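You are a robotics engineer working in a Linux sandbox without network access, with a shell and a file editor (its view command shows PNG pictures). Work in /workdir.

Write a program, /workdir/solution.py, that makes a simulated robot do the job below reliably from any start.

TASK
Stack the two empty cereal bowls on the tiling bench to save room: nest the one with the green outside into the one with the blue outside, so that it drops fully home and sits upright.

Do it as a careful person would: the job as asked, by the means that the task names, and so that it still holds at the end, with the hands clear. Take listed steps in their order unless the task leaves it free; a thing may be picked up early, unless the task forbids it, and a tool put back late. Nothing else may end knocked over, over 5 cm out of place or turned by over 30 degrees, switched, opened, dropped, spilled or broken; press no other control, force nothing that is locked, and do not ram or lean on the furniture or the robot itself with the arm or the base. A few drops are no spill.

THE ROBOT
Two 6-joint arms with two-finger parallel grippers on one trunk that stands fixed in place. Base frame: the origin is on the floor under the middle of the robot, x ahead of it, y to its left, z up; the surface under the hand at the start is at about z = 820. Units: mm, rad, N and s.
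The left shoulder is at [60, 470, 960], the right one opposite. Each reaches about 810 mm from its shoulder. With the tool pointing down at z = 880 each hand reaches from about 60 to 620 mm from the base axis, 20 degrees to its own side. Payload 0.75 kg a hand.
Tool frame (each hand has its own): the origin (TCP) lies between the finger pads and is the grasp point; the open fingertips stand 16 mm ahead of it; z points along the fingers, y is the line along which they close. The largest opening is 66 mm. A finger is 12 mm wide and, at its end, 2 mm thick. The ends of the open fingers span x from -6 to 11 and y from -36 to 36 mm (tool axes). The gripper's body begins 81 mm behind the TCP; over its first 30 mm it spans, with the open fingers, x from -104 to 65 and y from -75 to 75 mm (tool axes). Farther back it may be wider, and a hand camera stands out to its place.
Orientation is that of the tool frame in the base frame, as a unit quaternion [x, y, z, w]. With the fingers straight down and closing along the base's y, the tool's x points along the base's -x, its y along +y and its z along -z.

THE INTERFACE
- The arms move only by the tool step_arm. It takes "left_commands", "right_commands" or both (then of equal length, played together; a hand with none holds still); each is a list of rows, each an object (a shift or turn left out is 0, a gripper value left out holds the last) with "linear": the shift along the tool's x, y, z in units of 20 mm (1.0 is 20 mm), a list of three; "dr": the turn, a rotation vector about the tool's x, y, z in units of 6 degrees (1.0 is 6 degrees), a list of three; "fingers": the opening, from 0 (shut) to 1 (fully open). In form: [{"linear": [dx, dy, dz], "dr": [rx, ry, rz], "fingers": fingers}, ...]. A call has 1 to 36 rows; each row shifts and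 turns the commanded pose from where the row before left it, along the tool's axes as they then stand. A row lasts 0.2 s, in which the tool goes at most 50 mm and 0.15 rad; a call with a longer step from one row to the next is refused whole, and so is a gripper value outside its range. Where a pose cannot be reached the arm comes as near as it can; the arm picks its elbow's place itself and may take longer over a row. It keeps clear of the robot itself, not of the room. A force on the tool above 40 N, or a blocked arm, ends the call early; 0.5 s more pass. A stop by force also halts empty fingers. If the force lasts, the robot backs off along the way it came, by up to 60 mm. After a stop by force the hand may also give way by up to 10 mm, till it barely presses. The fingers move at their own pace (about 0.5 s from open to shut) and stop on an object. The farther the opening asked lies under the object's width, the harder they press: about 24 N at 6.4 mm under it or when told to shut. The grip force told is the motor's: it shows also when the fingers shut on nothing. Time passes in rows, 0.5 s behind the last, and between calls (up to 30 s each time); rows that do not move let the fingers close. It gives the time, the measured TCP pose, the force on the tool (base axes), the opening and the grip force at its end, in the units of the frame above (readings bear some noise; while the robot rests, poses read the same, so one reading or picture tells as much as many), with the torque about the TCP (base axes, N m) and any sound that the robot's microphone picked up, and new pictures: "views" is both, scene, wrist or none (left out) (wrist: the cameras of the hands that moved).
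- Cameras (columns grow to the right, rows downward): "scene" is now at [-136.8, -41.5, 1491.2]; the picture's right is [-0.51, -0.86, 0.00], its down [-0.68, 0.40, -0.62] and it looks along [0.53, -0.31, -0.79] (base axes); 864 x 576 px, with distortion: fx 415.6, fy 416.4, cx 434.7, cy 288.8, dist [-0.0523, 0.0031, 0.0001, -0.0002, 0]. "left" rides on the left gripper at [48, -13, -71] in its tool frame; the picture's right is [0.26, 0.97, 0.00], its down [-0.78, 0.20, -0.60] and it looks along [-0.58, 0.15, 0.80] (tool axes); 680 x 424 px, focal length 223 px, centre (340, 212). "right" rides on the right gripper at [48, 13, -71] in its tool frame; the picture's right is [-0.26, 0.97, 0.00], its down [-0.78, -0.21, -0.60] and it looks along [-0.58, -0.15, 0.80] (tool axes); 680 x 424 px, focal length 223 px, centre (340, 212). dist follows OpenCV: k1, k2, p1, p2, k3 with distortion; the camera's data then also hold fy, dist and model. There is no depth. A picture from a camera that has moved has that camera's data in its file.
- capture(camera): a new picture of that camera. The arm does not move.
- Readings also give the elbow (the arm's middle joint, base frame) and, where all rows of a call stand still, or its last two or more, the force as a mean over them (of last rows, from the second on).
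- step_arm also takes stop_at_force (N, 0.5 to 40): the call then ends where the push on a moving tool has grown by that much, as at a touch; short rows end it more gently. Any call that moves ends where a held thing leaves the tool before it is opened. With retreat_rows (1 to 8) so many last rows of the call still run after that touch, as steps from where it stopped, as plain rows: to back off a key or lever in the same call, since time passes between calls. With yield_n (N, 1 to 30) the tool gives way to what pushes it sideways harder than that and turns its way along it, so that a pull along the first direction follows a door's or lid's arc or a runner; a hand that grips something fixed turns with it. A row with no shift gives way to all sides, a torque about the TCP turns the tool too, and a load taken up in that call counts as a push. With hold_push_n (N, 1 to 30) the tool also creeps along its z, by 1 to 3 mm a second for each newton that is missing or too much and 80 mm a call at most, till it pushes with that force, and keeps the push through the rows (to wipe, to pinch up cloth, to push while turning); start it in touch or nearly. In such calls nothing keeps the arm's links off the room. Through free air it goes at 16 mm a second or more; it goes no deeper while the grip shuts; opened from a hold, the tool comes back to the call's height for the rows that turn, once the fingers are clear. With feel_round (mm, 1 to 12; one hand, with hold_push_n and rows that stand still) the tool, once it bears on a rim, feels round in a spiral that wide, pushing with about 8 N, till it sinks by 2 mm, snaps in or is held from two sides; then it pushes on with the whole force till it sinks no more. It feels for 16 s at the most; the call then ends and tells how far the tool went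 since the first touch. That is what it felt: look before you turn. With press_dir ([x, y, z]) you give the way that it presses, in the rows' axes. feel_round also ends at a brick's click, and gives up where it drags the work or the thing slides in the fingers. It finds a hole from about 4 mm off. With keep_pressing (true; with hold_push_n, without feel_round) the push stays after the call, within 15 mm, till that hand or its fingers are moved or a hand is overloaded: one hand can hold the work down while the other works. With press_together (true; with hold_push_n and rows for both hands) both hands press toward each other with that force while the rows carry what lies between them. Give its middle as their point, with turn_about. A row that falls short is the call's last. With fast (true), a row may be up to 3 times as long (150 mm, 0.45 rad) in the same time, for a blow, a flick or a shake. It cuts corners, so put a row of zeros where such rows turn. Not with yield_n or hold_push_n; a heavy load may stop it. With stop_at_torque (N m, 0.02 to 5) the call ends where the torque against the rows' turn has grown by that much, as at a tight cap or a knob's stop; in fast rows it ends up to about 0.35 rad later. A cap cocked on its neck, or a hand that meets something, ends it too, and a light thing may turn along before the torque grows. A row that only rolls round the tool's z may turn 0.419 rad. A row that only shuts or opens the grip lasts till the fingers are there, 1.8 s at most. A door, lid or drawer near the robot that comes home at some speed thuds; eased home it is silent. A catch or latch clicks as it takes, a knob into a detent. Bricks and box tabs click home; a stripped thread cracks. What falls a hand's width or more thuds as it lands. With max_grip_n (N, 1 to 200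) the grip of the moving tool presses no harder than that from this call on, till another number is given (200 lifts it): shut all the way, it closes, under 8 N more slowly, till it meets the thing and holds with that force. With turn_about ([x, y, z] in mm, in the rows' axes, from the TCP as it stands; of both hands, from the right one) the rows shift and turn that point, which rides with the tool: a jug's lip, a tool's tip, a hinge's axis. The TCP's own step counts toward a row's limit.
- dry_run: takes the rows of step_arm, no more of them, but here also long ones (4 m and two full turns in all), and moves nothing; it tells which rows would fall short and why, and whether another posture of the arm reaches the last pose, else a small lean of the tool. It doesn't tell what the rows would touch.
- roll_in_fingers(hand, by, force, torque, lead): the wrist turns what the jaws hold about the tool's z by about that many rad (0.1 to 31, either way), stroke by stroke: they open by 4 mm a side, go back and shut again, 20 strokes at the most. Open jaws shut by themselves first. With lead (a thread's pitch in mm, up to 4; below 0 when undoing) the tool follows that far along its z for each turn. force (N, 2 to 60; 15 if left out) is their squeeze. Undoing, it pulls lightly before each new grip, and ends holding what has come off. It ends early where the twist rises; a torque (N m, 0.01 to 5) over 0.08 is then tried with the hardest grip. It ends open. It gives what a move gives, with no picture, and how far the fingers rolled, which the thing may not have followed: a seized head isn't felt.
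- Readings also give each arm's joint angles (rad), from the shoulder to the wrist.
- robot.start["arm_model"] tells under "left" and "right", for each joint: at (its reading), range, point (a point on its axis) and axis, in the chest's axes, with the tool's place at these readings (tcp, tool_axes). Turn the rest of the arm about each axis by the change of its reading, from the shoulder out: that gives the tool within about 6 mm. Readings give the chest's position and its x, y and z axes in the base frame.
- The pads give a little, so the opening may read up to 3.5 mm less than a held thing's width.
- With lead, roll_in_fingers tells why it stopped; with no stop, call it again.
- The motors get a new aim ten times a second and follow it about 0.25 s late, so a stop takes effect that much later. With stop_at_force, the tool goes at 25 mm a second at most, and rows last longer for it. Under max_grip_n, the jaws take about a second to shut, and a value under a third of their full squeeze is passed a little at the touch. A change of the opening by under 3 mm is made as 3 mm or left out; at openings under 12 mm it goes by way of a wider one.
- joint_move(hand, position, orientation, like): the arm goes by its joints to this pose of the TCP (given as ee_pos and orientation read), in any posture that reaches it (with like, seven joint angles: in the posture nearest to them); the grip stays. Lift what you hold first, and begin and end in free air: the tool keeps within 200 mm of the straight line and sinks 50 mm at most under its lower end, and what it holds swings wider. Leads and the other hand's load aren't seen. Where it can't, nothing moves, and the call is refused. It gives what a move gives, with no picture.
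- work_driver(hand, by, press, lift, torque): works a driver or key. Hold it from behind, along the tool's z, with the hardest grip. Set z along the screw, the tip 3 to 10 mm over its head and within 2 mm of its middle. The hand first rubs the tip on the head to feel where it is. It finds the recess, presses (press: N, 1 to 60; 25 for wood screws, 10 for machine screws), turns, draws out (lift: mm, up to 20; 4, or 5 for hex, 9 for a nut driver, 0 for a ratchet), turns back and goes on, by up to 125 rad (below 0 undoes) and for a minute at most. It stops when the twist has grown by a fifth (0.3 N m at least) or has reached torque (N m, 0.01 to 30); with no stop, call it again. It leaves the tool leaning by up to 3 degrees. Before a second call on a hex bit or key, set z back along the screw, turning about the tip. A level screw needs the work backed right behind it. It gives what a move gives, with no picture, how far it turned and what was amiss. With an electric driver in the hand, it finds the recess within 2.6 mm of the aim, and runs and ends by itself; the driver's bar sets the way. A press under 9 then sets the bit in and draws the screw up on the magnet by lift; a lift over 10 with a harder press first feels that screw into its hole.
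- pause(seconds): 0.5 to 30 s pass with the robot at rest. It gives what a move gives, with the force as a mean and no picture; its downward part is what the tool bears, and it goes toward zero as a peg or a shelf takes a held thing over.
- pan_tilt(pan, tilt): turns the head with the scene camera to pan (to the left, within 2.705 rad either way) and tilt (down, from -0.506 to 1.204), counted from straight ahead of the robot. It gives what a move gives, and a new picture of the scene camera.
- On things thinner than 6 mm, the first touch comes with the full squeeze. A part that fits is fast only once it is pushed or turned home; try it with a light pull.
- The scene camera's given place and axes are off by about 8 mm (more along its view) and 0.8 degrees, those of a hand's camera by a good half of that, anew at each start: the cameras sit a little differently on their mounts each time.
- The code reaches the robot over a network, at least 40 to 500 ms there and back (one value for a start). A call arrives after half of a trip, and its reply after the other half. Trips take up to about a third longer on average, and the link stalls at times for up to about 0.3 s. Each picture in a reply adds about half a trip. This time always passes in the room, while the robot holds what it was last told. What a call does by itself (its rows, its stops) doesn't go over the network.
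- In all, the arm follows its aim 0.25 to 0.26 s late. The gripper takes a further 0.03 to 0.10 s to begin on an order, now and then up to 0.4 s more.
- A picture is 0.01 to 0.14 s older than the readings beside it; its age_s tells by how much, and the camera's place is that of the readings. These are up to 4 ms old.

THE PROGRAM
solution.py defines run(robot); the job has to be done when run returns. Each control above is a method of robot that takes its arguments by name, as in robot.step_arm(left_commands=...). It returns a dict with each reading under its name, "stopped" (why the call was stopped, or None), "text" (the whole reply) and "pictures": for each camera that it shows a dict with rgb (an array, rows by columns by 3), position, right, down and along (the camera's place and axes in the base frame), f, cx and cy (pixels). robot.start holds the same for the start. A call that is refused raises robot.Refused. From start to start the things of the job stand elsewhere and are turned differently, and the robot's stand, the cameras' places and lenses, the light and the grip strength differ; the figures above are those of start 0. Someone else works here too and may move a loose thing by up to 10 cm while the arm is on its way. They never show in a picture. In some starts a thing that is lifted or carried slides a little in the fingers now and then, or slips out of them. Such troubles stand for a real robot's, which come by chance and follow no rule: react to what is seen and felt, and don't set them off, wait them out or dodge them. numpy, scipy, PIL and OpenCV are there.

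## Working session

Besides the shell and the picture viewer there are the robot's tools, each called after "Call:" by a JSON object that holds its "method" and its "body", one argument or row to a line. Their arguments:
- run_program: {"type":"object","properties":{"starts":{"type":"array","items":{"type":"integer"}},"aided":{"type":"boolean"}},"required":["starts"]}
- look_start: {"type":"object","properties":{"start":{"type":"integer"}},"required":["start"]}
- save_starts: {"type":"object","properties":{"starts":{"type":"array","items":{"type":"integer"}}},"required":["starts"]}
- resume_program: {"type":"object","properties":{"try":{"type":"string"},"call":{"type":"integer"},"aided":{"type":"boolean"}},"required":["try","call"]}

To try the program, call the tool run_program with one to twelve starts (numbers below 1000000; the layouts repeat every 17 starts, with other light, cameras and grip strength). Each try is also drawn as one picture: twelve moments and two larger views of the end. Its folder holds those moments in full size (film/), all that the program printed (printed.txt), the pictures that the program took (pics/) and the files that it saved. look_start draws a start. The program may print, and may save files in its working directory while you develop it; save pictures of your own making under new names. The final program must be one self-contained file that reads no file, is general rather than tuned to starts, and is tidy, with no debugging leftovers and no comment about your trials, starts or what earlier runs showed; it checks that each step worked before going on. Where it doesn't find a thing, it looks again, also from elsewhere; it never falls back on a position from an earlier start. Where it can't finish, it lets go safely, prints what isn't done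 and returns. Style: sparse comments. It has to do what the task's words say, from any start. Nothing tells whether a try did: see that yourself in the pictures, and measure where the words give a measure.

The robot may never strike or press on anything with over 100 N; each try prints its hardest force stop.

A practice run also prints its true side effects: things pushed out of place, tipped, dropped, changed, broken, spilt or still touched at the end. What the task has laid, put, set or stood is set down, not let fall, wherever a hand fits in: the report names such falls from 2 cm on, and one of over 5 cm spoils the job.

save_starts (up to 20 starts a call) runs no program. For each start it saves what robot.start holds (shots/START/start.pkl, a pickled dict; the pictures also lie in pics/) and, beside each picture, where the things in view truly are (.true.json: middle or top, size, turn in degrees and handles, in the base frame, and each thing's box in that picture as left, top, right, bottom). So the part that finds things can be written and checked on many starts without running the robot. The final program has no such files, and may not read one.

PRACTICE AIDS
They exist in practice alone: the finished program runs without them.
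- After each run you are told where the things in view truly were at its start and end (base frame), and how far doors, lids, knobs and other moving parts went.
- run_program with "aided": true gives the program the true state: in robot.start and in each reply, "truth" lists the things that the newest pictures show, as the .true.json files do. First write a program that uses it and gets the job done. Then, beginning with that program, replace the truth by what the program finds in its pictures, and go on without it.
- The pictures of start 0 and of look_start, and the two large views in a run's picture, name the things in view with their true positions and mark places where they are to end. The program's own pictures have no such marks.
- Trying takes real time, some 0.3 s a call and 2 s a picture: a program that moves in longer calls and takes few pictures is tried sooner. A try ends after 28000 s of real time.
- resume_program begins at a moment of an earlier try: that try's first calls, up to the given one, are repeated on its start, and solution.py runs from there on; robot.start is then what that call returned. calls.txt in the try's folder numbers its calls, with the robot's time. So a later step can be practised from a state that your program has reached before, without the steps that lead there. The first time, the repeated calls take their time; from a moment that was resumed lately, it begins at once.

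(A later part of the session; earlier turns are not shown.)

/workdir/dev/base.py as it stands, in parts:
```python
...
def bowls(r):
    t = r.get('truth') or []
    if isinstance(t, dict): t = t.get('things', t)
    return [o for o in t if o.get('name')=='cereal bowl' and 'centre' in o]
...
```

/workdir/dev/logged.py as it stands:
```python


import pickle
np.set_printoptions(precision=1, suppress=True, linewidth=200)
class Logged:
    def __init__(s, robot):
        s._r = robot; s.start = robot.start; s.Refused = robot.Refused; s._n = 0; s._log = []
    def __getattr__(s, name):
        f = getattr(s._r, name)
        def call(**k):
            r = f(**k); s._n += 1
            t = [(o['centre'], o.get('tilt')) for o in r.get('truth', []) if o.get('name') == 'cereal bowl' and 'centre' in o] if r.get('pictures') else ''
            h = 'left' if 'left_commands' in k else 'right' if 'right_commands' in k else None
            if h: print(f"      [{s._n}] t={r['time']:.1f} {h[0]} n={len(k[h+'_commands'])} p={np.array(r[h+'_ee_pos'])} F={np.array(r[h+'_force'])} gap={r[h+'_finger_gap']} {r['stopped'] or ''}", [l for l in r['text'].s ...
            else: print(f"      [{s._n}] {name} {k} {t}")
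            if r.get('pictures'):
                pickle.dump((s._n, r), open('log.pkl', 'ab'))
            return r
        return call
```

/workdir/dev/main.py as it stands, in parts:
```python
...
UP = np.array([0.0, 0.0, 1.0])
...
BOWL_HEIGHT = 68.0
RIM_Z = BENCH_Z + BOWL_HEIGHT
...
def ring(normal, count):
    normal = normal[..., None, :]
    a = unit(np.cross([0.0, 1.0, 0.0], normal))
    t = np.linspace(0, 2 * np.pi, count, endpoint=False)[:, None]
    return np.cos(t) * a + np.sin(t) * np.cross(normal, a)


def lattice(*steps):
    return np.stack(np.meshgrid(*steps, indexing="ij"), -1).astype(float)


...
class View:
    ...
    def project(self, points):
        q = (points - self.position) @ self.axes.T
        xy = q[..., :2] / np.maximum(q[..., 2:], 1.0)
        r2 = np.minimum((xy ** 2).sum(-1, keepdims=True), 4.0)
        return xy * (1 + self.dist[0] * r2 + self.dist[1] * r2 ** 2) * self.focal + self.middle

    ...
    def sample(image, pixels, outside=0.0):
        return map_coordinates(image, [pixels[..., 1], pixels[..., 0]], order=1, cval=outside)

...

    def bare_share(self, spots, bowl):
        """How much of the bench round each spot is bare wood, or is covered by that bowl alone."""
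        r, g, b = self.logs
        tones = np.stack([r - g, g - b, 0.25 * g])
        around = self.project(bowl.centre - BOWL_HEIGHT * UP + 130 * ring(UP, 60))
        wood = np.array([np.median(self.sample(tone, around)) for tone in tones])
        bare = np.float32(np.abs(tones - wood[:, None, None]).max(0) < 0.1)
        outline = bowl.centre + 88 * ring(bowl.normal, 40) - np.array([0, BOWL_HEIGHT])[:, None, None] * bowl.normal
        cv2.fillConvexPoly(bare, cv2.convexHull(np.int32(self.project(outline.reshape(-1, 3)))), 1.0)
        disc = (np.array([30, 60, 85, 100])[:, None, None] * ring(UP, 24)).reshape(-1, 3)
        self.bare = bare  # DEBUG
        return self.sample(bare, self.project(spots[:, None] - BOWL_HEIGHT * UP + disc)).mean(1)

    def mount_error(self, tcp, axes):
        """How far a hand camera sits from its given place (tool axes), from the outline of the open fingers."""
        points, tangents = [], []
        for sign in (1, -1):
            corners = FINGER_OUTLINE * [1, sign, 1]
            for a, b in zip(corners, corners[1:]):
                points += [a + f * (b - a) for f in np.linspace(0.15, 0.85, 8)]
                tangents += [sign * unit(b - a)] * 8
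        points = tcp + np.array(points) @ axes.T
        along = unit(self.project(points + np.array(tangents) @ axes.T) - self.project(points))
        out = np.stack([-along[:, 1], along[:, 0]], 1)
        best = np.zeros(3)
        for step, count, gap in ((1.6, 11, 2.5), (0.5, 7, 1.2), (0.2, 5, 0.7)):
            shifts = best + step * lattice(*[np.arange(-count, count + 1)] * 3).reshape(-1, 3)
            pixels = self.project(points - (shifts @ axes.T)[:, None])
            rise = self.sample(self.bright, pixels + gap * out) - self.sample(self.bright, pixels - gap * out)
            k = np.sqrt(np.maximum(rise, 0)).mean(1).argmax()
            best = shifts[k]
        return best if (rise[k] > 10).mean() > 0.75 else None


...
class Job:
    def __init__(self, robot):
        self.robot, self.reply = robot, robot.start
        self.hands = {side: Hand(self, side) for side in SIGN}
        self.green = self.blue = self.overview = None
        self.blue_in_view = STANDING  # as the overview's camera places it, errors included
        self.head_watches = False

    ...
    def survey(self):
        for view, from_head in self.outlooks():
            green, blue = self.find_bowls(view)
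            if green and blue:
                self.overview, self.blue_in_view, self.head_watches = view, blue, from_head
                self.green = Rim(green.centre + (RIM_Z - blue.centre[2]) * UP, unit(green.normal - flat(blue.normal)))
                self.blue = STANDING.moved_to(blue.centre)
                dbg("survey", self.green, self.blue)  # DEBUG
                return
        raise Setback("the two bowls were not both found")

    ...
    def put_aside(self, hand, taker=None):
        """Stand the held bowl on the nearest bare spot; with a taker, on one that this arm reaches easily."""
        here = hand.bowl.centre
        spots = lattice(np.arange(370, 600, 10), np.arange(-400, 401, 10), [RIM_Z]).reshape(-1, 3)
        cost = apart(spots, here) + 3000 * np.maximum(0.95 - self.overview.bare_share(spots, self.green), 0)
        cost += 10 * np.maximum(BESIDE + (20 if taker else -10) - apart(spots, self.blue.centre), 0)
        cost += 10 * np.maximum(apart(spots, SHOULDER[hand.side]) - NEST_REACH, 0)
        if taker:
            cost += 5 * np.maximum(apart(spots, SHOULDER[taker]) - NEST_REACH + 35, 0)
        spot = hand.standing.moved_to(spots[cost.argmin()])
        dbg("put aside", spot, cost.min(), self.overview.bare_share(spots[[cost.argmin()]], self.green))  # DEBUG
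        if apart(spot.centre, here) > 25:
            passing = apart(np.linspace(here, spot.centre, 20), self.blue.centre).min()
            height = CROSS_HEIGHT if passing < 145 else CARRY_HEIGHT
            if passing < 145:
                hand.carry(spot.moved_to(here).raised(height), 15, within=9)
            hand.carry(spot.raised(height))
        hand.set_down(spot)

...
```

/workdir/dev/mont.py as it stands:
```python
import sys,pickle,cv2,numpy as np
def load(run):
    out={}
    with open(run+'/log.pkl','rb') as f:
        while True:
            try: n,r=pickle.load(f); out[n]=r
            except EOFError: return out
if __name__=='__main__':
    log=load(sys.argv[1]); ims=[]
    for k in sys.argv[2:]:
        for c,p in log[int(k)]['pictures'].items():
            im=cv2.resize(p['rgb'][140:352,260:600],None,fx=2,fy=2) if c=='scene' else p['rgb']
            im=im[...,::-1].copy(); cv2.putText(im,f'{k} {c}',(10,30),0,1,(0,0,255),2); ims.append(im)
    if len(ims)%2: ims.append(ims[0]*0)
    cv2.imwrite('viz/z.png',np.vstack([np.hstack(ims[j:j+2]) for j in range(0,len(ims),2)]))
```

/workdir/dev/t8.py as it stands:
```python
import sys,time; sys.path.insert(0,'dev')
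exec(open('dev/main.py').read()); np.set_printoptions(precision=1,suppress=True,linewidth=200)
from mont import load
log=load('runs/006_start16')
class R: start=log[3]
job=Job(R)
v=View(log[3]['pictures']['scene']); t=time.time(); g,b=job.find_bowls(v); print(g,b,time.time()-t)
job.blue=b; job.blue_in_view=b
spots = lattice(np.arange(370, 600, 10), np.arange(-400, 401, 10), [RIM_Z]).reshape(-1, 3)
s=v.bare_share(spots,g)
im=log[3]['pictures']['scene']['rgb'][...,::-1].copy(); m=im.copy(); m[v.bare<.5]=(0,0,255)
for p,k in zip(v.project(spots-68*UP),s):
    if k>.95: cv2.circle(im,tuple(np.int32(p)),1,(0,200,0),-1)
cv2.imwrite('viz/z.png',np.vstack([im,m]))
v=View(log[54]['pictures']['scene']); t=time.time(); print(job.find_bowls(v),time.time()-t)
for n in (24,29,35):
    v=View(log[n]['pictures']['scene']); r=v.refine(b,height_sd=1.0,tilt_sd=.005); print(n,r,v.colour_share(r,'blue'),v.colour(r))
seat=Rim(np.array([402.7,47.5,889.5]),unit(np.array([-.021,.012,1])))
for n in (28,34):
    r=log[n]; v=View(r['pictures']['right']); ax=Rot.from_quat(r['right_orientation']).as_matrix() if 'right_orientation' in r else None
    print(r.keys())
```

View /workdir/viz/z.png

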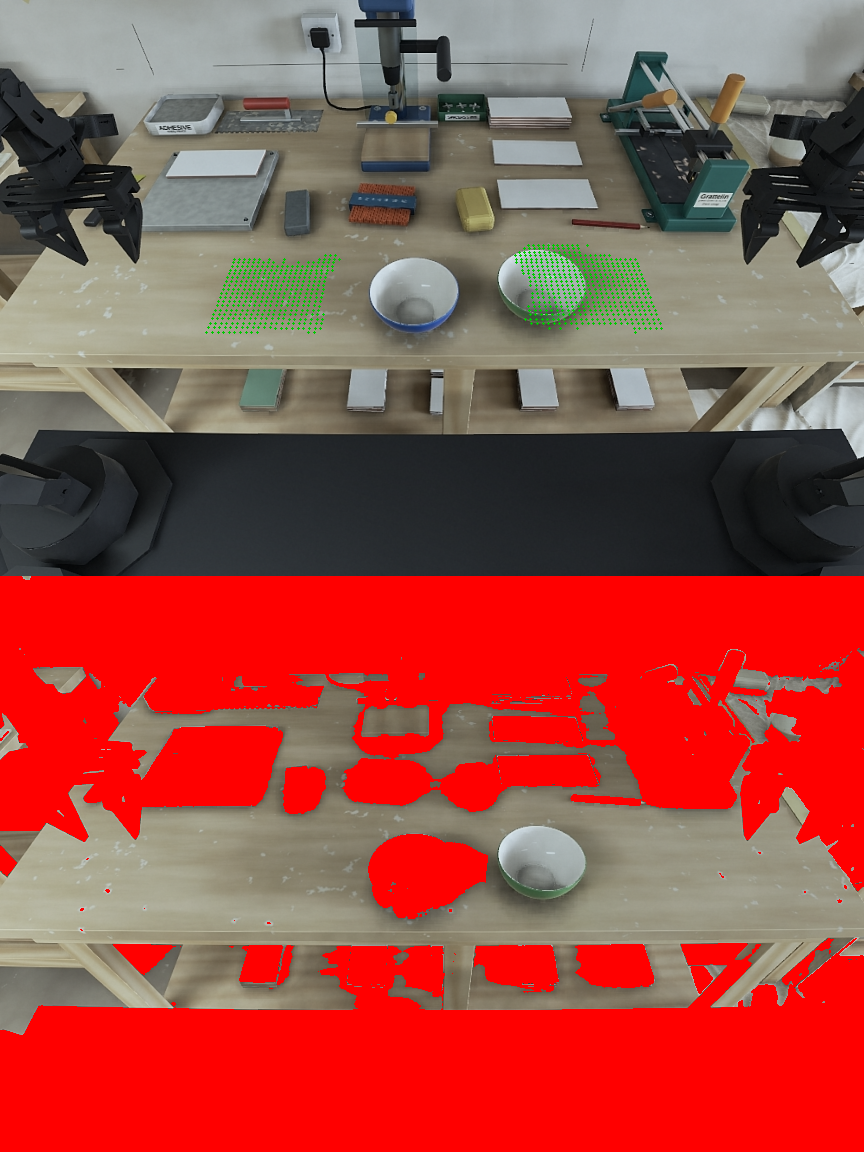

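```bash
cd /workdir; python3 - <<'E'
s=open('dev/main.py').read()
old=s[s.index("    def bare_share"):s.index("    def mount_error")]
new='''    def bare_share(self, spots, bowls):
        """How much of the bench round each spot is bare wood, or is covered by those bowls alone."""
        r, g, b = self.logs
        tones = np.stack([r - g, g - b, 0.1 * g])
        around = self.project(bowls[0].centre - BOWL_HEIGHT * UP + 130 * ring(UP, 60))
        wood = np.array([np.median(self.sample(tone, around)) for tone in tones])
        bare = np.float32(np.abs(tones - wood[:, None, None]).max(0) < 0.11)
        for bowl in bowls:
            top = bowl.centre + 92 * ring(bowl.normal, 40)
            outline = self.project(np.vstack([top, top - BOWL_HEIGHT * bowl.normal]))
            cv2.fillConvexPoly(bare, cv2.convexHull(np.int32(outline)), 1.0)
        disc = (np.array([25, 50, 70, 90])[:, None, None] * ring(UP, 24)).reshape(-1, 3)
        self.bare = bare  # DEBUG
        return self.sample(bare, self.project(spots[:, None] - BOWL_HEIGHT * UP + disc)).mean(1)

'''
s=s.replace(old,new)
s=s.replace("self.overview.bare_share(spots, self.green), 0)","self.overview.bare_share(spots, self.surveyed), 0)")
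s=s.replace("self.overview.bare_share(spots[[cost.argmin()]], self.green))","self.overview.bare_share(spots[[cost.argmin()]], self.surveyed))")
s=s.replace("lattice(np.arange(370, 600, 10), np.arange(-400, 401, 10), [RIM_Z])","lattice(np.arange(self.front - 10, 620, 10), np.arange(-400, 401, 10), [RIM_Z])")
s=s.replace("""        self.green = self.blue = self.overview = None
""","""        self.green = self.blue = self.overview = self.surveyed = None
        self.front = None  # the bench is known to carry a bowl from this x on
""")
s=s.replace("""                self.overview, self.blue_in_view, self.head_watches = view, blue, from_head
""","""                self.overview, self.surveyed = view, (green, blue)
                self.blue_in_view, self.head_watches = blue, from_head
                self.front = self.front or min(green.centre[0], blue.centre[0])
""")
open('dev/main.py','w').write(s)
E
sed -i 's/bare_share(spots,g)/bare_share(spots,(g,b))/' dev/t8.py; python3 dev/t8.py >/dev/null; cat dev/main.py dev/logged.py > solution.py
```

```text
(no output)
```

Call:
{"method": "run_program", "body": {
  "starts": [0,2,3],
  "aided": true
}}

```text
start 0: the program ran to its end; ended at 129 s after 90 calls; force stops 0; side effects: none; picture: runs/007_start0/film.png
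truly, at the start (base frame, mm): cereal bowl middle [457.0, -235.0, 854.0], turned -63.0 degrees; cereal bowl top [409.0, 40.0, 828.0], turned -135.0 degrees; cereal bowl middle [409.0, 40.0, 854.0], turned -135.0 degrees; grout sponge middle [620.0, -25.0, 840.0]; contour gauge finger 20 middle [644.0, 111.0, 830.0], slid to -0.0 (shut -36.0, open 36.0); contour gauge finger 19 middle [645.0, 117.0, 830.0], slid to -0.0 (shut -36.0, open 36.0); contour gauge finger 18 middle [645.0, 123.0, 830.0], slid to -0.0 (shut -36.0, open 36.0); contour gauge finger 17 middle [646.0, 130.0, 830.0], slid to -0.0 (shut -36.0, open 36.0); contour gauge finger 16 middle [646.0, 136.0, 830.0], slid to -0.0 (shut -36.0, open 36.0); contour gauge finger 15 middle [647.0, 142.0, 830.0], slid to -0.0 (shut -36.0, open 36.0); contour gauge finger 14 middle [648.0, 148.0, 830.0], slid to -0.0 (shut -36.0, open 36.0); contour gauge finger 13 middle [648.0, 154.0, 830.0], slid to -0.0 (shut -36.0, open 36.0); contour gauge finger 12 middle [649.0, 160.0, 830.0], slid to -0.0 (shut -36.0, open 36.0); contour gauge finger 11 middle [650.0, 167.0, 830.0], slid to -0.0 (shut -36.0, open 36.0); contour gauge middle [650.0, 170.0, 830.0], turned -96.0 degrees; contour gauge finger 10 middle [650.0, 173.0, 830.0], slid to -0.0 (shut -36.0, open 36.0)
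truly, at the end (base frame, mm): cereal bowl middle [409.0, 37.0, 879.0], turned -31.0 degrees; cereal bowl top [409.0, 40.0, 828.0], turned -135.0 degrees; tile cutter scoring handle middle [675.0, -490.0, 1051.0], slid to -0.0 (shut 0.0, open 4.0); tile cutter carriage middle [675.0, -490.0, 960.0], slid to 0.0 (shut 0.0, open 205.0); carpenter pencil middle [590.0, -309.0, 824.0], turned -96.0 degrees; rubbing stone middle [620.0, 350.0, 832.0], turned -170.0 degrees
truly, parts that move: contour gauge finger 20 slides from -36 (shut) to 36 (open) mm: -0 at the start, -0 to -0 on the way, -0 at the end; contour gauge finger 19 slides from -36 (shut) to 36 (open) mm: -0 at the start, -0 to -0 on the way, -0 at the end; contour gauge finger 18 slides from -36 (shut) to 36 (open) mm: -0 at the start, -0 to -0 on the way, -0 at the end; contour gauge finger 17 slides from -36 (shut) to 36 (open) mm: -0 at the start, -0 to -0 on the way, -0 at the end; contour gauge finger 16 slides from -36 (shut) to 36 (open) mm: -0 at the start, -0 to -0 on the way, -0 at the end; contour gauge finger 15 slides from -36 (shut) to 36 (open) mm: -0 at the start, -0 to -0 on the way, -0 at the end; contour gauge finger 14 slides from -36 (shut) to 36 (open) mm: -0 at the start, -0 to -0 on the way, -0 at the end; contour gauge finger 13 slides from -36 (shut) to 36 (open) mm: -0 at the start, -0 to -0 on the way, -0 at the end
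[ 368.  -142.6  966.2] F=[-10.1 -13.3  -7.4] gap=3.1  
      [74] t=109.0 r n=11 p=[373.8 -23.5 963.8] F=[-13.4 -19.9  -9. ] gap=3.1  
      [75] capture {'camera': 'right'} [([410.0, 39.0, 932.0], 0), ([409.0, 40.0, 854.0], 0)]
hold <[415.4  36.2 963.1] n=[-0.5  1. ] sup=0.50/0.53> depth 16.0 tilt in hand 0.8
   below <[414.9  35.3 885. ] n=[-0.2  0.6] sup=0.34/0.72> blue [ 0.9 -0.4  0. ]
      [76] capture {'camera': 'scene'} [([410.0, 40.0, 932.0], 0), ([409.0, 40.0, 854.0], 0)]
   watch <[404.   43.9 895.1] n=[-0.6 -0.1] sup=0.36/0.73> 0.56567454 off 1.1
      [77] t=111.5 r n=6 p=[373.8 -18.6 938.4] F=[3.6 3.6 2.6] gap=3.1  
      [78] capture {'camera': 'right'} [([411.0, 45.0, 907.0], 1), ([409.0, 40.0, 854.0], 0)]
hold <[416.   41.8 937.6] n=[-0.8 -0.2] sup=0.49/0.50> depth 14.2 tilt in hand 0.8
   above 26.6 unspent 0.0 [ 2.2  5.9 26.5]
      [79] t=113.7 r n=6 p=[369.8 -23.  919.8] F=[2.1 4.8 2.9] gap=3.1  
      [80] capture {'camera': 'right'} [([406.0, 40.0, 887.0], 1), ([409.0, 40.0, 854.0], 0)]
hold <[411.3  37.1 918.2] n=[0.1 0.8] sup=0.50/0.52> depth 15.3 tilt in hand 0.7
   above 7.2 unspent 0.0 [-2.6  1.2  7.2]
      [81] t=115.2 r n=3 p=[371.3 -22.8 913.8] F=[2.9 4.4 3.3] gap=3.1  
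      [82] capture {'camera': 'right'} [([408.0, 40.0, 882.0], 1), ([409.0, 40.0, 854.0], 0)]
hold <[413.5  37.1 912.5] n=[-0.1  0.3] sup=0.50/0.52> depth 14.9 tilt in hand 0.8
   above 1.5 unspent 0.0 [-0.3  1.2  1.5]
      [83] t=116.6 r n=2 p=[372.4 -25.  911.1] F=[-7.6 -9.7 -2.2] gap=3.1  
      [84] capture {'camera': 'right'} [([409.0, 38.0, 879.0], 0), ([409.0, 40.0, 854.0], 0)]
hold <[413.9  34.9 909.9] n=[-0.3  0.5] sup=0.49/0.50> depth 15.2 tilt in hand 0.7
   above -1.1 unspent 0.0 [ 0.1 -1.  -1.1]
      [85] t=117.9 r n=2 p=[372.2 -25.8 910.8] F=[-4.8 -3.7  0.6] gap=3.0  
      [86] t=119.8 r n=3 p=[372.2 -25.4 910.8] F=[-1.1 -0.5  0.5] gap=37.1  
      [87] t=122.3 r n=9 p=[372.7 -26.9 954.7] F=[-1.  -3.8 -9.1] gap=37.1  
      [88] t=123.7 r n=4 p=[ 372.6  -26.7 1004.4] F=[-1.3 -3.8 -8.9] gap=37.1  
      [89] t=127.4 r n=15 p=[ 290.7 -413.1 1106. ] F=[9.1 3.5 8.1] gap=37.1  
      [90] pan_tilt {'pan': 0.0, 'tilt': 0.85} [([409.0, 37.0, 879.0], 0)]
rims [(<[408.9  42.2 914.9] n=[-1.9 -0.5] sup=0.86/0.93>, 'green')]
under <[408.3  42.  888.8] n=[-0.6 -0.2] sup=0.00/1.00> 0.5423817
survey <[408.9  42.2 907.6] n=[-1.3 -0.3] sup=0.00/1.00> <[408.3  42.  888. ] n=[0. 0.] sup=0.00/1.00>
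Done: the green bowl sits level and fully home in the blue one.

start 2: the program ran to its end; ended at 154 s after 113 calls; force stops 0; side effects: none; picture: runs/007_start2/film.png
truly, at the start (base frame, mm): cereal bowl middle [376.0, -203.0, 854.0], turned 131.0 degrees; cereal bowl top [504.0, 173.0, 828.0], turned 82.0 degrees; cereal bowl middle [504.0, 173.0, 854.0], turned 82.0 degrees; grout sponge middle [620.0, 25.0, 840.0]; carpenter pencil middle [590.0, -259.0, 824.0], turned -96.0 degrees
truly, at the end (base frame, mm): cereal bowl middle [503.0, 172.0, 879.0], turned 171.0 degrees; cereal bowl top [504.0, 173.0, 828.0], turned 82.0 degrees; tile cutter scoring handle middle [675.0, -440.0, 1051.0], slid to -0.0 (shut 0.0, open 4.0); tile cutter carriage middle [675.0, -440.0, 960.0], slid to 0.0 (shut 0.0, open 205.0); cereal bowl middle [504.0, 173.0, 854.0], turned 82.0 degrees; rubbing stone middle [620.0, 400.0, 832.0], turned -170.0 degrees; carpenter pencil middle [590.0, -259.0, 824.0], turned -96.0 degrees
truly, parts that move: tile cutter scoring handle slides from 0 (shut) to 4 (open) mm: -0 at the start, -0 to -0 on the way, -0 at the end; tile cutter carriage slides from 0 (shut) to 205 (open) mm: 0 at the start, 0 to 0 on the way, 0 at the end; contour gauge finger 13 slides from -36 (shut) to 36 (open) mm: -0 at the start, -0 to -0 on the way, -0 at the end; contour gauge finger 14 slides from -36 (shut) to 36 (open) mm: -0 at the start, -0 to -0 on the way, -0 at the end; contour gauge finger 12 slides from -36 (shut) to 36 (open) mm: -0 at the start, -0 to -0 on the way, -0 at the end; contour gauge finger 15 slides from -36 (shut) to 36 (open) mm: -0 at the start, -0 to -0 on the way, -0 at the end; contour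 gauge finger 11 slides from -36 (shut) to 36 (open) mm: -0 at the start, -0 to -0 on the way, -0 at the end; contour gauge finger 16 slides from -36 (shut) to 36 (open) mm: -0 at the start, -0 to -0 on the way, -0 at the end
ft'} [([506.0, 177.0, 937.0], 0), ([504.0, 173.0, 854.0], 0)]
hold <[507.1 186.2 968.5] n=[4.1 1.7] sup=0.47/0.58> depth 20.7 tilt in hand 2.3
   below <[500.7 178.6 884.9] n=[3.5 1.6] sup=0.35/0.72> blue [-4.2 -3.5 -0.1]
      [99] capture {'camera': 'scene'} [([506.0, 177.0, 937.0], 0), ([504.0, 173.0, 854.0], 0)]
   watch <[492.9 175.6 891.1] n=[-1.1  0.2] sup=0.49/0.83> 0.7580417 off 0.7
      [100] t=137.7 l n=6 p=[451.5 221.9 950.3] F=[ 2.  -0.5  5.6] gap=3.1  
      [101] capture {'camera': 'left'} [([510.0, 174.0, 923.0], 3), ([504.0, 173.0, 854.0], 0)]
hold <[511.9 184.1 953.6] n=[1.4 2.9] sup=0.55/0.59> depth 19.2 tilt in hand 1.9
   above 43.0 unspent 0.0 [ 5.4  1.4 42.7]
      [102] t=140.5 l n=10 p=[447.6 222.3 917.6] F=[ 2.3 -1.6  3.5] gap=3.1  
      [103] capture {'camera': 'left'} [([505.0, 174.0, 887.0], 0), ([504.0, 173.0, 854.0], 0)]
hold <[507.4 183.6 918. ] n=[3.3 1.5] sup=0.49/0.59> depth 19.2 tilt in hand 2.0
   above 7.1 unspent 0.0 [0.8 0.8 7.1]
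      [104] t=142.0 l n=3 p=[446.8 221.  912.9] F=[ 4.  -1.8  3.8] gap=3.1  
      [105] capture {'camera': 'left'} [([504.0, 172.0, 882.0], 0), ([504.0, 173.0, 854.0], 0)]
hold <[506.8 182.6 912.5] n=[3.6 1.3] sup=0.47/0.59> depth 18.9 tilt in hand 1.8
   above 1.6 unspent 0.0 [ 0.2 -0.2  1.6]
      [106] t=143.3 l n=2 p=[446.2 220.6 910.6] F=[ 3.7 -1.5  3.7] gap=3.1  
      [107] capture {'camera': 'left'} [([503.0, 172.0, 879.0], 1), ([504.0, 173.0, 854.0], 0)]
hold <[506.4 182.1 910.5] n=[3.5 1.7] sup=0.47/0.59> depth 18.8 tilt in hand 1.9
   above -0.5 unspent 0.0 [-0.1 -0.7 -0.4]
      [108] t=144.6 l n=2 p=[446.2 220.7 910.3] F=[ 2.1 -0.9  1.7] gap=3.1  
      [109] t=146.0 l n=3 p=[445.2 219.4 910.2] F=[-0.6 -1.   0.3] gap=36.9  
      [110] t=148.4 l n=9 p=[443.9 220.7 956. ] F=[-1.8  0.  -9.9] gap=36.9  
      [111] t=149.8 l n=4 p=[ 444.2  220.4 1002.6] F=[ 0.2 -0.2 -9.7] gap=36.9  
      [112] t=152.4 l n=10 p=[ 289.   409.9 1106.2] F=[10.6 -4.   7.1] gap=36.9  
      [113] pan_tilt {'pan': 0.0, 'tilt': 0.85} [([503.0, 172.0, 879.0], 0), ([504.0, 173.0, 854.0], 0)]
rims [(<[484.8 170.8 920.9] n=[-0.6 -2.1] sup=0.81/0.97>, 'green'), (<[610.7 -99.9 901.8] n=[3.6 7.6] sup=0.33/1.00>, None), (<[ 627.6 -147.7  888.1] n=[ 2.1 -3.1] sup=0.31/1.00>, None)]
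under <[485.6 169.3 894.9] n=[-1.   0.1] sup=0.00/1.00> 0.7107919
survey <[484.8 170.8 917.8] n=[ 0.5 -2.2] sup=0.00/1.00> <[485.6 169.3 888. ] n=[0. 0.] sup=0.00/1.00>
Done: the green bowl sits level and fully home in the blue one.

start 3: the program ran to its end; ended at 59 s after 42 calls; force stops 0; side effects: none; picture: runs/007_start3/film.png
truly, at the start (base frame, mm): cereal bowl middle [437.0, -98.0, 854.0], turned -86.0 degrees; cereal bowl top [521.0, 150.0, 828.0], turned 173.0 degrees; cereal bowl middle [521.0, 150.0, 854.0], turned 173.0 degrees; grout sponge middle [620.0, 25.0, 840.0]; carpenter pencil middle [590.0, -259.0, 824.0], turned -96.0 degrees; contour gauge finger 20 middle [644.0, 161.0, 830.0], slid to -0.0 (shut -36.0, open 36.0); contour gauge finger 18 middle [645.0, 173.0, 830.0], slid to -0.0 (shut -36.0, open 36.0); contour gauge finger 13 middle [648.0, 204.0, 830.0], slid to -0.0 (shut -36.0, open 36.0); contour gauge finger 12 middle [649.0, 210.0, 830.0], slid to -0.0 (shut -36.0, open 36.0); contour gauge finger 11 middle [650.0, 217.0, 830.0], slid to -0.0 (shut -36.0, open 36.0); contour gauge middle [650.0, 220.0, 830.0], turned -96.0 degrees; contour gauge finger 10 middle [650.0, 223.0, 830.0], slid to -0.0 (shut -36.0, open 36.0); contour gauge finger 9 middle [651.0, 229.0, 830.0], slid to -0.0 (shut -36.0, open 36.0); contour gauge finger 8 middle [652.0, 235.0, 830.0], slid to -0.0 (shut -36.0, open 36.0); contour gauge finger 7 middle [652.0, 241.0, 830.0], slid to -0.0 (shut -36.0, open 36.0); contour gauge finger 6 middle [653.0, 247.0, 830.0], slid to -0.0 (shut -36.0, open 36.0)
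truly, at the end (base frame, mm): cereal bowl middle [520.0, 151.0, 879.0], turned -65.0 degrees; cereal bowl top [521.0, 150.0, 828.0], turned 173.0 degrees; tile cutter scoring handle middle [675.0, -440.0, 1051.0], slid to -0.0 (shut 0.0, open 4.0); tile cutter carriage middle [675.0, -440.0, 960.0], slid to 0.0 (shut 0.0, open 205.0); rubbing stone middle [620.0, 400.0, 832.0], turned -170.0 degrees; cereal bowl middle [521.0, 150.0, 854.0], turned 173.0 degrees; carpenter pencil middle [590.0, -259.0, 824.0], turned -96.0 degrees
truly, parts that move: contour gauge finger 20 slides from -36 (shut) to 36 (open) mm: -0 at the start, -0 to -0 on the way, -0 at the end; contour gauge finger 18 slides from -36 (shut) to 36 (open) mm: -0 at the start, -0 to -0 on the way, -0 at the end; contour gauge finger 13 slides from -36 (shut) to 36 (open) mm: -0 at the start, -0 to -0 on the way, -0 at the end; contour gauge finger 12 slides from -36 (shut) to 36 (open) mm: -0 at the start, -0 to -0 on the way, -0 at the end; contour gauge finger 11 slides from -36 (shut) to 36 (open) mm: -0 at the start, -0 to -0 on the way, -0 at the end; contour gauge finger 10 slides from -36 (shut) to 36 (open) mm: -0 at the start, -0 to -0 on the way, -0 at the end; contour gauge finger 9 slides from -36 (shut) to 36 (open) mm: -0 at the start, -0 to -0 on the way, -0 at the end; contour gauge finger 8 slides from -36 (shut) to 36 (open) mm: -0 at the start, -0 to -0 on the way, -0 at the end
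'camera': 'left'} [([522.0, 151.0, 937.0], 1), ([521.0, 150.0, 854.0], 0)]
hold <[522.8 153.3 973.1] n=[-0.   1.1] sup=0.38/0.61> depth 17.1 tilt in hand 1.0
   below <[521.9 153.1 888. ] n=[ 0.9 -0.4] sup=0.38/0.74> blue [-0.4  0.1 -0.3]
      [28] capture {'camera': 'scene'} [([522.0, 151.0, 937.0], 1), ([521.0, 150.0, 854.0], 0)]
   watch <[522.6 142.3 874. ] n=[-1.  -0.3] sup=0.58/0.86> 0.721867 off 0.7
      [29] t=42.5 l n=6 p=[464.7 194.8 954.5] F=[1.4 0.6 2.9] gap=3.0  
      [30] capture {'camera': 'left'} [([524.0, 152.0, 922.0], 1), ([521.0, 150.0, 854.0], 0)]
hold <[524.5 154.1 955.4] n=[-0.8 -1. ] sup=0.52/0.62> depth 16.9 tilt in hand 1.5
   above 41.1 unspent 0.0 [ 1.7  1.3 41.1]
      [31] t=45.9 l n=10 p=[463.  192.7 920.9] F=[-2.5 -0.1  1. ] gap=3.0  
      [32] capture {'camera': 'left'} [([521.0, 150.0, 886.0], 1), ([521.0, 150.0, 854.0], 0)]
hold <[522.6 152.1 920.1] n=[ 1.  -0.6] sup=0.54/0.62> depth 16.9 tilt in hand 1.6
   above 5.8 unspent 0.0 [-0.2 -0.7  5.8]
      [33] t=47.3 l n=3 p=[463.6 193.  916.5] F=[ 0.6 -0.8  3.1] gap=3.0  
      [34] capture {'camera': 'left'} [([522.0, 150.0, 882.0], 1), ([521.0, 150.0, 854.0], 0)]
hold <[523.3 152.1 915.6] n=[ 1.  -0.6] sup=0.54/0.62> depth 16.7 tilt in hand 1.4
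   above 1.3 unspent 0.0 [ 0.5 -0.7  1.2]
      [35] t=48.5 l n=2 p=[462.6 193.4 913.5] F=[ 0.8 -3.3  3.3] gap=3.0  
      [36] capture {'camera': 'left'} [([521.0, 150.0, 879.0], 1), ([521.0, 150.0, 854.0], 0)]
hold <[522.  152.  913.2] n=[ 0.9 -0.4] sup=0.52/0.61> depth 17.0 tilt in hand 1.5
   above -1.2 unspent 0.0 [-0.7 -0.8 -1.2]
      [37] t=49.7 l n=2 p=[462.2 193.9 913.4] F=[-4.2  2.1 -3.2] gap=3.0  
      [38] t=51.5 l n=3 p=[461.9 193.6 913.2] F=[ 1.9 -2.3  1.4] gap=37.0  
      [39] t=53.9 l n=9 p=[461.7 195.1 960.1] F=[ 0.8 -0.2 -9. ] gap=37.0  
      [40] t=55.3 l n=4 p=[ 461.6  194.9 1002.6] F=[ 0.9  0.  -8.2] gap=37.0  
      [41] t=58.1 l n=11 p=[ 288.9  411.2 1107.2] F=[ 8.6 -3.2  6.6] gap=37.0  
      [42] pan_tilt {'pan': 0.0, 'tilt': 0.85} [([520.0, 151.0, 879.0], 0), ([521.0, 150.0, 854.0], 0)]
rims [(<[521.8 144.  898.9] n=[-0.9  0.3] sup=0.92/1.00>, 'green'), (<[ 735.  -144.8  903.3] n=[8.2 1.8] sup=0.37/1.00>, None), (<[564.  502.2 901.2] n=[ 0.7 -6.4] sup=0.33/1.00>, None)]
under <[522.3 144.7 872.9] n=[-1.  -0.4] sup=0.00/1.00> 0.73477155
survey <[521.8 144.  913. ] n=[0.1 0.8] sup=0.00/1.00> <[522.3 144.7 888. ] n=[0. 0.] sup=0.00/1.00>
Done: the green bowl sits level and fully home in the blue one.
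```

```bash
cd /workdir; cat > dev/brief.sh <<'E'
#!/bin/bash
grep -v '^      \[[0-9]*\] t=.*gap=[0-9.]*  $' $1/printed.txt | sed -e "s/capture {'camera': '\([a-z]*\)'}/\1/" -e 's/\.0,/,/g; s/\.0\]/]/g' | cut -c1-${2:-170}
E
chmod +x dev/brief.sh; dev/brief.sh runs/007_start0 | head -n 75; echo; dev/brief.sh runs/007_start2 | grep -v '^      \[' | head -n 70
```

```text
      [3] pan_tilt {'pan': 0, 'tilt': 0.85} [([457, -235, 854], 0)]
rims [(<[405.3  44.7 894.9] n=[-0.7 -0.1] sup=0.99/1.00>, 'blue'), (<[ 454.7 -229.7  888.5] n=[-1.6  0.1] sup=0.97/1.00>, 'green')]
survey <[ 454.7 -229.7  881.6] n=[-0.9  0.2] sup=0.00/1.00> <[405.3  44.7 888. ] n=[0. 0.] sup=0.00/1.00>
      [5] right [([457, -235, 854], 0), ([409, 40, 854], 0)]
mount [-4.5  2.4  2.8]
approach blue 85.0 <[415.2  34.1 885.1] n=[-0.3  0.5] sup=0.88/0.91>
      [7] right [([457, -235, 854], 0), ([409, 40, 854], 0)]
approach blue 36.0 <[413.8  35.7 885.1] n=[-0.2  0.7] sup=0.85/0.87>
pick right [-0.9 -0.5  0. ] 19.0
      [10] right [([457, -235, 854], 0), ([409, 40, 854], 0)]
approach green 85.0 <[ 459.4 -241.4  886.4] n=[0.1 1.1] sup=0.83/0.83>
      [12] right [([429, -319, 854], 0), ([409, 40, 854], 0)]
approach green 36.0 <[  0.   0. 888.] n=[0. 0.] sup=0.00/1.00>
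Setback: the green bowl is not where it was.
      [15] pan_tilt {'pan': 0, 'tilt': 0.85} [([429, -319, 854], 0)]
rims [(<[405.1  44.7 894.9] n=[-0.6 -0.1] sup=1.00/1.00>, 'blue'), (<[ 426.  -312.7  888.1] n=[-1.4  0. ] sup=0.97/1.00>, 'green')]
survey <[ 426.  -312.7  881.1] n=[-0.7  0.1] sup=0.00/1.00> <[405.1  44.7 888. ] n=[0. 0.] sup=0.00/1.00>
      [17] right [([429, -319, 854], 0), ([409, 40, 854], 0)]
approach blue 85.0 <[415.2  34.1 885.2] n=[-0.2  0.5] sup=0.91/0.93>
      [19] right [([429, -319, 854], 0), ([409, 40, 854], 0)]
approach blue 36.0 <[413.7  35.9 884.9] n=[-0.2  0.6] sup=0.85/0.89>
pick right [-0.9 -0.4  0. ] 19.0
      [22] right [([429, -319, 854], 0), ([409, 40, 854], 0)]
approach green 85.0 <[ 430.5 -324.9  886.6] n=[0.  1.1] sup=0.83/0.83>
      [24] right [([429, -319, 854], 0), ([409, 40, 854], 0)]
approach green 36.0 <[ 430.7 -323.1  886.8] n=[0.1 1. ] sup=0.86/0.89>
      [25] scene [([429, -319, 854], 0), ([409, 40, 854], 0)]
   watch <[405.2  44.7 894.8] n=[-0.6 -0.1] sup=1.00/1.00> 0.56443965 off 0.1
      [27] right [([429, -319, 854], 0), ([409, 40, 854], 0)]
grasp 7.0 <[ 430.6 -321.8  886.7] n=[0.2 0.7] sup=0.83/0.88>
   miss [-1.5 -0.8  5.8]
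      [32] right [([429, -319, 854], 0), ([409, 40, 854], 0)]
grasp 0.0 <[ 430.3 -321.6  886.4] n=[0.2 0.8] sup=0.84/0.86>
   miss [ 0.   0.2 -1. ]
      [35] right [([426, -322, 886], 2), ([409, 40, 854], 0)]
hold unseen <[ 420.9 -326.9  928.2] n=[ 5.  -3.1] sup=0.25/0.53>
Setback: the green bowl slid in the fingers.
      [36] right [([426, -322, 886], 2), ([409, 40, 854], 0)]
hold unseen <[ 422.2 -326.4  927.3] n=[ 4.5 -2.7] sup=0.25/0.51>
put aside <[ 425.3 -320.   886.8] n=[0.1 1. ] sup=0.00/1.00> 2.516728122940301 [1.]
      [38] right [([433, -318, 887], 1), ([409, 40, 854], 0)]
hold <[ 434.  -322.4  919.4] n=[-0.8 -0.5] sup=0.48/0.48> depth 19.6 tilt in hand 1.0
   above 32.6 unspent 0.0 [ 8.7 -2.4 32.6]
      [40] right [([424, -317, 864], 0), ([409, 40, 854], 0)]
hold <[ 425.4 -320.4  897.2] n=[-0.2  0.7] sup=0.47/0.47> depth 20.0 tilt in hand 1.1
   above 10.4 unspent 0.0 [ 0.1 -0.4 10.4]
      [42] right [([424, -317, 860], 0), ([409, 40, 854], 0)]
hold <[ 425.4 -320.   892.5] n=[0.1 1. ] sup=0.47/0.47> depth 19.7 tilt in hand 1.2
   above 5.7 unspent 0.0 [0.2 0.  5.7]
      [44] right [([425, -316, 854], 0), ([409, 40, 854], 0)]
hold <[ 425.7 -319.   887.2] n=[0.1 1.1] sup=0.47/0.47> depth 20.2 tilt in hand 1.2
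   above 0.4 unspent 0.0 [0.4 1.  0.4]
      [50] pan_tilt {'pan': 0, 'tilt': 0.85} [([424, -316, 854], 0)]
rims [(<[404.9  44.7 895.2] n=[-0.6 -0.2] sup=1.00/1.00>, 'blue'), (<[ 422.2 -311.1  886.5] n=[-1.4 -0.1] sup=0.94/1.00>, 'green')]
survey <[ 422.2 -311.1  879.3] n=[-0.8  0.1] sup=0.00/1.00> <[404.9  44.7 888. ] n=[0. 0.] sup=0.00/1.00>
      [53] right [([424, -316, 854], 0), ([409, 40, 854], 0)]
approach blue 85.0 <[415.1  34.3 885.4] n=[-0.3  0.5] sup=0.89/0.91>
      [55] right [([424, -316, 854], 0), ([409, 40, 854], 0)]
approach blue 36.0 <[414.   35.7 885. ] n=[-0.2  0.6] sup=0.88/0.88>
pick right [-0.9 -0.4  0. ] 19.0
      [58] right [([424, -316, 854], 0), ([409, 40, 854], 0)]
approach green 85.0 <[ 426.  -322.4  886.4] n=[-0.  1.] sup=0.81/0.82>
      [60] right [([424, -316, 854], 0), ([409, 40, 854], 0)]
approach green 36.0 <[ 425.9 -320.9  886.6] n=[0.1 1. ] sup=0.88/0.88>
      [61] scene [([424, -316, 854], 0), ([409, 40, 854], 0)]
   watch <[404.9  44.7 895.2] n=[-0.6 -0.2] sup=1.00/1.00> 0.5630587 off 0.1
      [63] right [([424, -316, 854], 0), ([409, 40, 854], 0)]
grasp 7.0 <[ 425.5 -319.4  886.4] n=[0.2 0.8] sup=0.85/0.88>
   miss [-1.8 -0.2  6.5]
      [65] right [([424, -316, 854], 0), ([409, 40, 854], 0)]
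grasp 0.0 <[ 425.3 -319.2  886.6] n=[0.2 0.9] sup=0.84/0.88>
   miss [-1.1 -0.7  0.3]
      [68] right [([416, -320, 880], 3), ([409, 40, 854], 0)]
hold <[ 419.1 -324.   913. ] n=[3.  1.1] sup=0.51/0.53> depth 20.0 tilt in hand 0.9
      [69] scene [([416, -320, 881], 3), ([409, 40, 854], 0)]

rims [(<[492.5 175.7 890.7] n=[-1. -0.] sup=0.94/0.97>, 'blue'), (<[ 364.1 -200.   889.6] n=[-1.  -0.1] sup=0.89/1.00>, 'green'), (<[ 618.8 -100.2  895.2] n=[2.7 5. ] sup
survey <[ 364.1 -200.   886.9] n=[-0.1 -0.1] sup=0.00/1.00> <[492.5 175.7 888. ] n=[0. 0.] sup=0.00/1.00>
pick right [-0.7 -0.7  0. ] 19.0
mount None
Setback: the fingertips were not found in the hand's picture.
rims [(<[492.  175.5 891.2] n=[-1.  0.] sup=0.96/0.97>, 'blue'), (<[ 404.5 -155.3  893.2] n=[-0.6 -0.4] sup=0.91/1.00>, 'green'), (<[ 620.1 -100.5  894.1] n=[2.7 5.3] sup
survey <[ 404.5 -155.3  890. ] n=[ 0.4 -0.4] sup=0.00/1.00> <[492.  175.5 888. ] n=[0. 0.] sup=0.00/1.00>
pick right [-0.7 -0.7  0. ] 19.0
mount [ 0.3 -1.6  0.8]
approach green 85.0 <[ 422.  -158.6  892.9] n=[-0.6 -1.4] sup=0.92/0.92>
approach green 36.0 <[ 422.7 -159.   891.9] n=[-0.6 -1.7] sup=0.88/0.90>
   watch <[492.2 175.5 891.1] n=[-1.  0.] sup=0.93/0.96> 0.78651524 off 0.3
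grasp 7.0 <[ 422.  -160.8  891.8] n=[-0.7 -1.4] sup=0.81/0.85>
   miss [0.7 2.6 7.1]
grasp 0.0 <[ 421.9 -160.9  891.7] n=[-0.7 -1.5] sup=0.79/0.85>
   miss [-0.   0.1 -0.6]
hold <[ 415.7 -164.4  910.3] n=[2.2 1.2] sup=0.60/0.62> depth 20.9 tilt in hand 0.4
put aside <[ 374.1 -100.   891.9] n=[-0.6 -1.7] sup=0.00/1.00> 76.63859119816316 [1.]
hold <[377.8 -94.7 935. ] n=[-2.7 -3.2] sup=0.62/0.62> depth 21.1 tilt in hand 0.7
   above 42.9 unspent 0.0 [ 3.7  5.3 43.1]
hold <[373.  -99.1 899.9] n=[-0.8 -1.9] sup=0.65/0.65> depth 20.9 tilt in hand 0.7
   above 8.0 unspent 0.0 [-1.1  0.9  8. ]
hold <[374.  -99.6 895.4] n=[-0.8 -1.9] sup=0.64/0.65> depth 20.9 tilt in hand 0.8
   above 3.5 unspent 0.0 [-0.1  0.4  3.5]
hold <[ 373.3 -100.4  891.7] n=[-0.3 -1.8] sup=0.65/0.65> depth 20.9 tilt in hand 0.8
   above -0.2 unspent 0.0 [-0.8 -0.4 -0.2]
rims [(<[492.4 175.6 890.9] n=[-1.   0.1] sup=0.92/0.97>, 'blue'), (<[358.5 -96.2 891.1] n=[-0.9 -0.6] sup=0.92/1.00>, 'green'), (<[566.  514.8 907.1] n=[  1.4 -11.9] sup
survey <[358.5 -96.2 888.2] n=[ 0.1 -0.6] sup=0.00/1.00> <[492.4 175.6 888. ] n=[0. 0.] sup=0.00/1.00>
mount [ 0.8 -2.4 -1.6]
approach blue 85.0 <[500.5 181.1 882. ] n=[3.4 1.5] sup=0.78/0.89>
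approach blue 36.0 <[505.2 181.8 885. ] n=[3.6 1.6] sup=0.82/0.87>
pick left [-0.5  0.9  0. ] 19.0
approach green 85.0 <[370.3 -85.7 882.7] n=[ 3.9 -0.8] sup=0.88/0.97>
approach green 36.0 <[375.6 -87.4 884.7] n=[ 3.4 -0.8] sup=0.57/0.87>
   watch <[490.9 177.8 890.9] n=[-1.   0.1] sup=0.19/0.22> 0.2768172 off 2.7
grasp 7.0 <[378.  -87.5 885.8] n=[ 3.6 -0.7] sup=0.55/0.86>
   miss [2.2 0.3 5.8]
grasp 0.0 <[378.8 -87.5 886.1] n=[ 3.6 -0.5] sup=0.48/0.72>
   miss [ 0.4 -0.2  1.1]
hold unseen <[375.6 -73.5 915.8] n=[12.2 -2.8] sup=0.28/0.54>
Setback: the green bowl slid in the fingers.
hold unseen <[399.8 -96.7 834.5] n=[ -2.5 -25.6] sup=0.26/0.78>
put aside <[374.1 -90.  884.7] n=[ 3.4 -0.8] sup=0.00/1.00> 5.695226830764975 [1.]
hold <[376.4 -78.6 910.4] n=[ 9.4 -2.6] sup=0.32/0.51> depth 35.2 tilt in hand 6.1
   above 25.7 unspent 0.0 [ 2.3 11.4 25.7]
hold <[382.6 -98.3 889. ] n=[-0.1  0.8] sup=0.42/0.56> depth 20.0 tilt in hand 2.9
   above 4.9 unspent 0.0 [ 8.5 -8.3  4.3]
hold unseen <[372.8 -91.3 888.4] n=[2.8 0.4] sup=0.33/0.57>
   above 2.0 unspent 2.1 [-0.5 -2.3  2. ]
hold unseen <[367. -84. 897.] n=[ 5.9 -0.5] sup=0.23/0.47>
   above 1.7 unspent 4.3 [-0.9 -1.3  1.8]
hold unseen <[365.6 -80.6 898.2] n=[ 6.3 -0.9] sup=0.28/0.49>
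   above 1.1 unspent 5.9 [-1.1  1.   1.2]
hold unseen <[366.5 -81.5 897.7] n=[ 6.9 -0.9] sup=0.27/0.51>
   above 1.6 unspent 8.0 [-1.1  1.1  1.7]
hold unseen <[363.9 -77.2 902.5] n=[ 8.4 -2. ] sup=0.24/0.53>
   above 2.1 unspent 10.6 [-0.5  1.3  2.1]
rims [(<[492.2 175.6 891.1] n=[-1.   0.1] sup=0.94/0.97>, 'blue'), (<[354.7 -97.5 890.9] n=[-1.  -0.4] sup=0.93/1.00>, 'green'), (<[608.4 -99.7 903.6] n=[3.7 7.8] sup=0.3
survey <[354.7 -97.5 887.9] n=[ 0.1 -0.5] sup=0.00/1.00> <[492.2 175.6 888. ] n=[0. 0.] sup=0.00/1.00>
approach blue 85.0 <[500.7 181.4 881.8] n=[3.4 1.5] sup=0.77/0.90>
approach blue 36.0 <[504.9 182.  885. ] n=[3.6 1.6] sup=0.85/0.87>
pick left [-0.5  0.9  0. ] 19.0
approach green 85.0 <[366.5 -86.6 882.9] n=[ 3.9 -0.8] sup=0.88/0.97>
approach green 36.0 <[371.7 -88.7 884.8] n=[ 3.4 -0.8] sup=0.56/0.88>
   watch <[491.3 175.7 891.1] n=[-1.   0.1] sup=0.20/0.20> 0.28321922 off 0.9
grasp 7.0 <[374.7 -88.6 885.4] n=[ 3.6 -0.5] sup=0.55/0.76>
   miss [2.4 6.9 1.7]
grasp 0.0 <[374.8 -88.8 886.4] n=[ 3.9 -0.3] sup=0.51/0.68>
   miss [-0.1  0.1  0.5]
hold <[377.2 -84.7 903.2] n=[ 6.7 -2.7] sup=0.38/0.57> depth 19.6 tilt in hand 1.8
```

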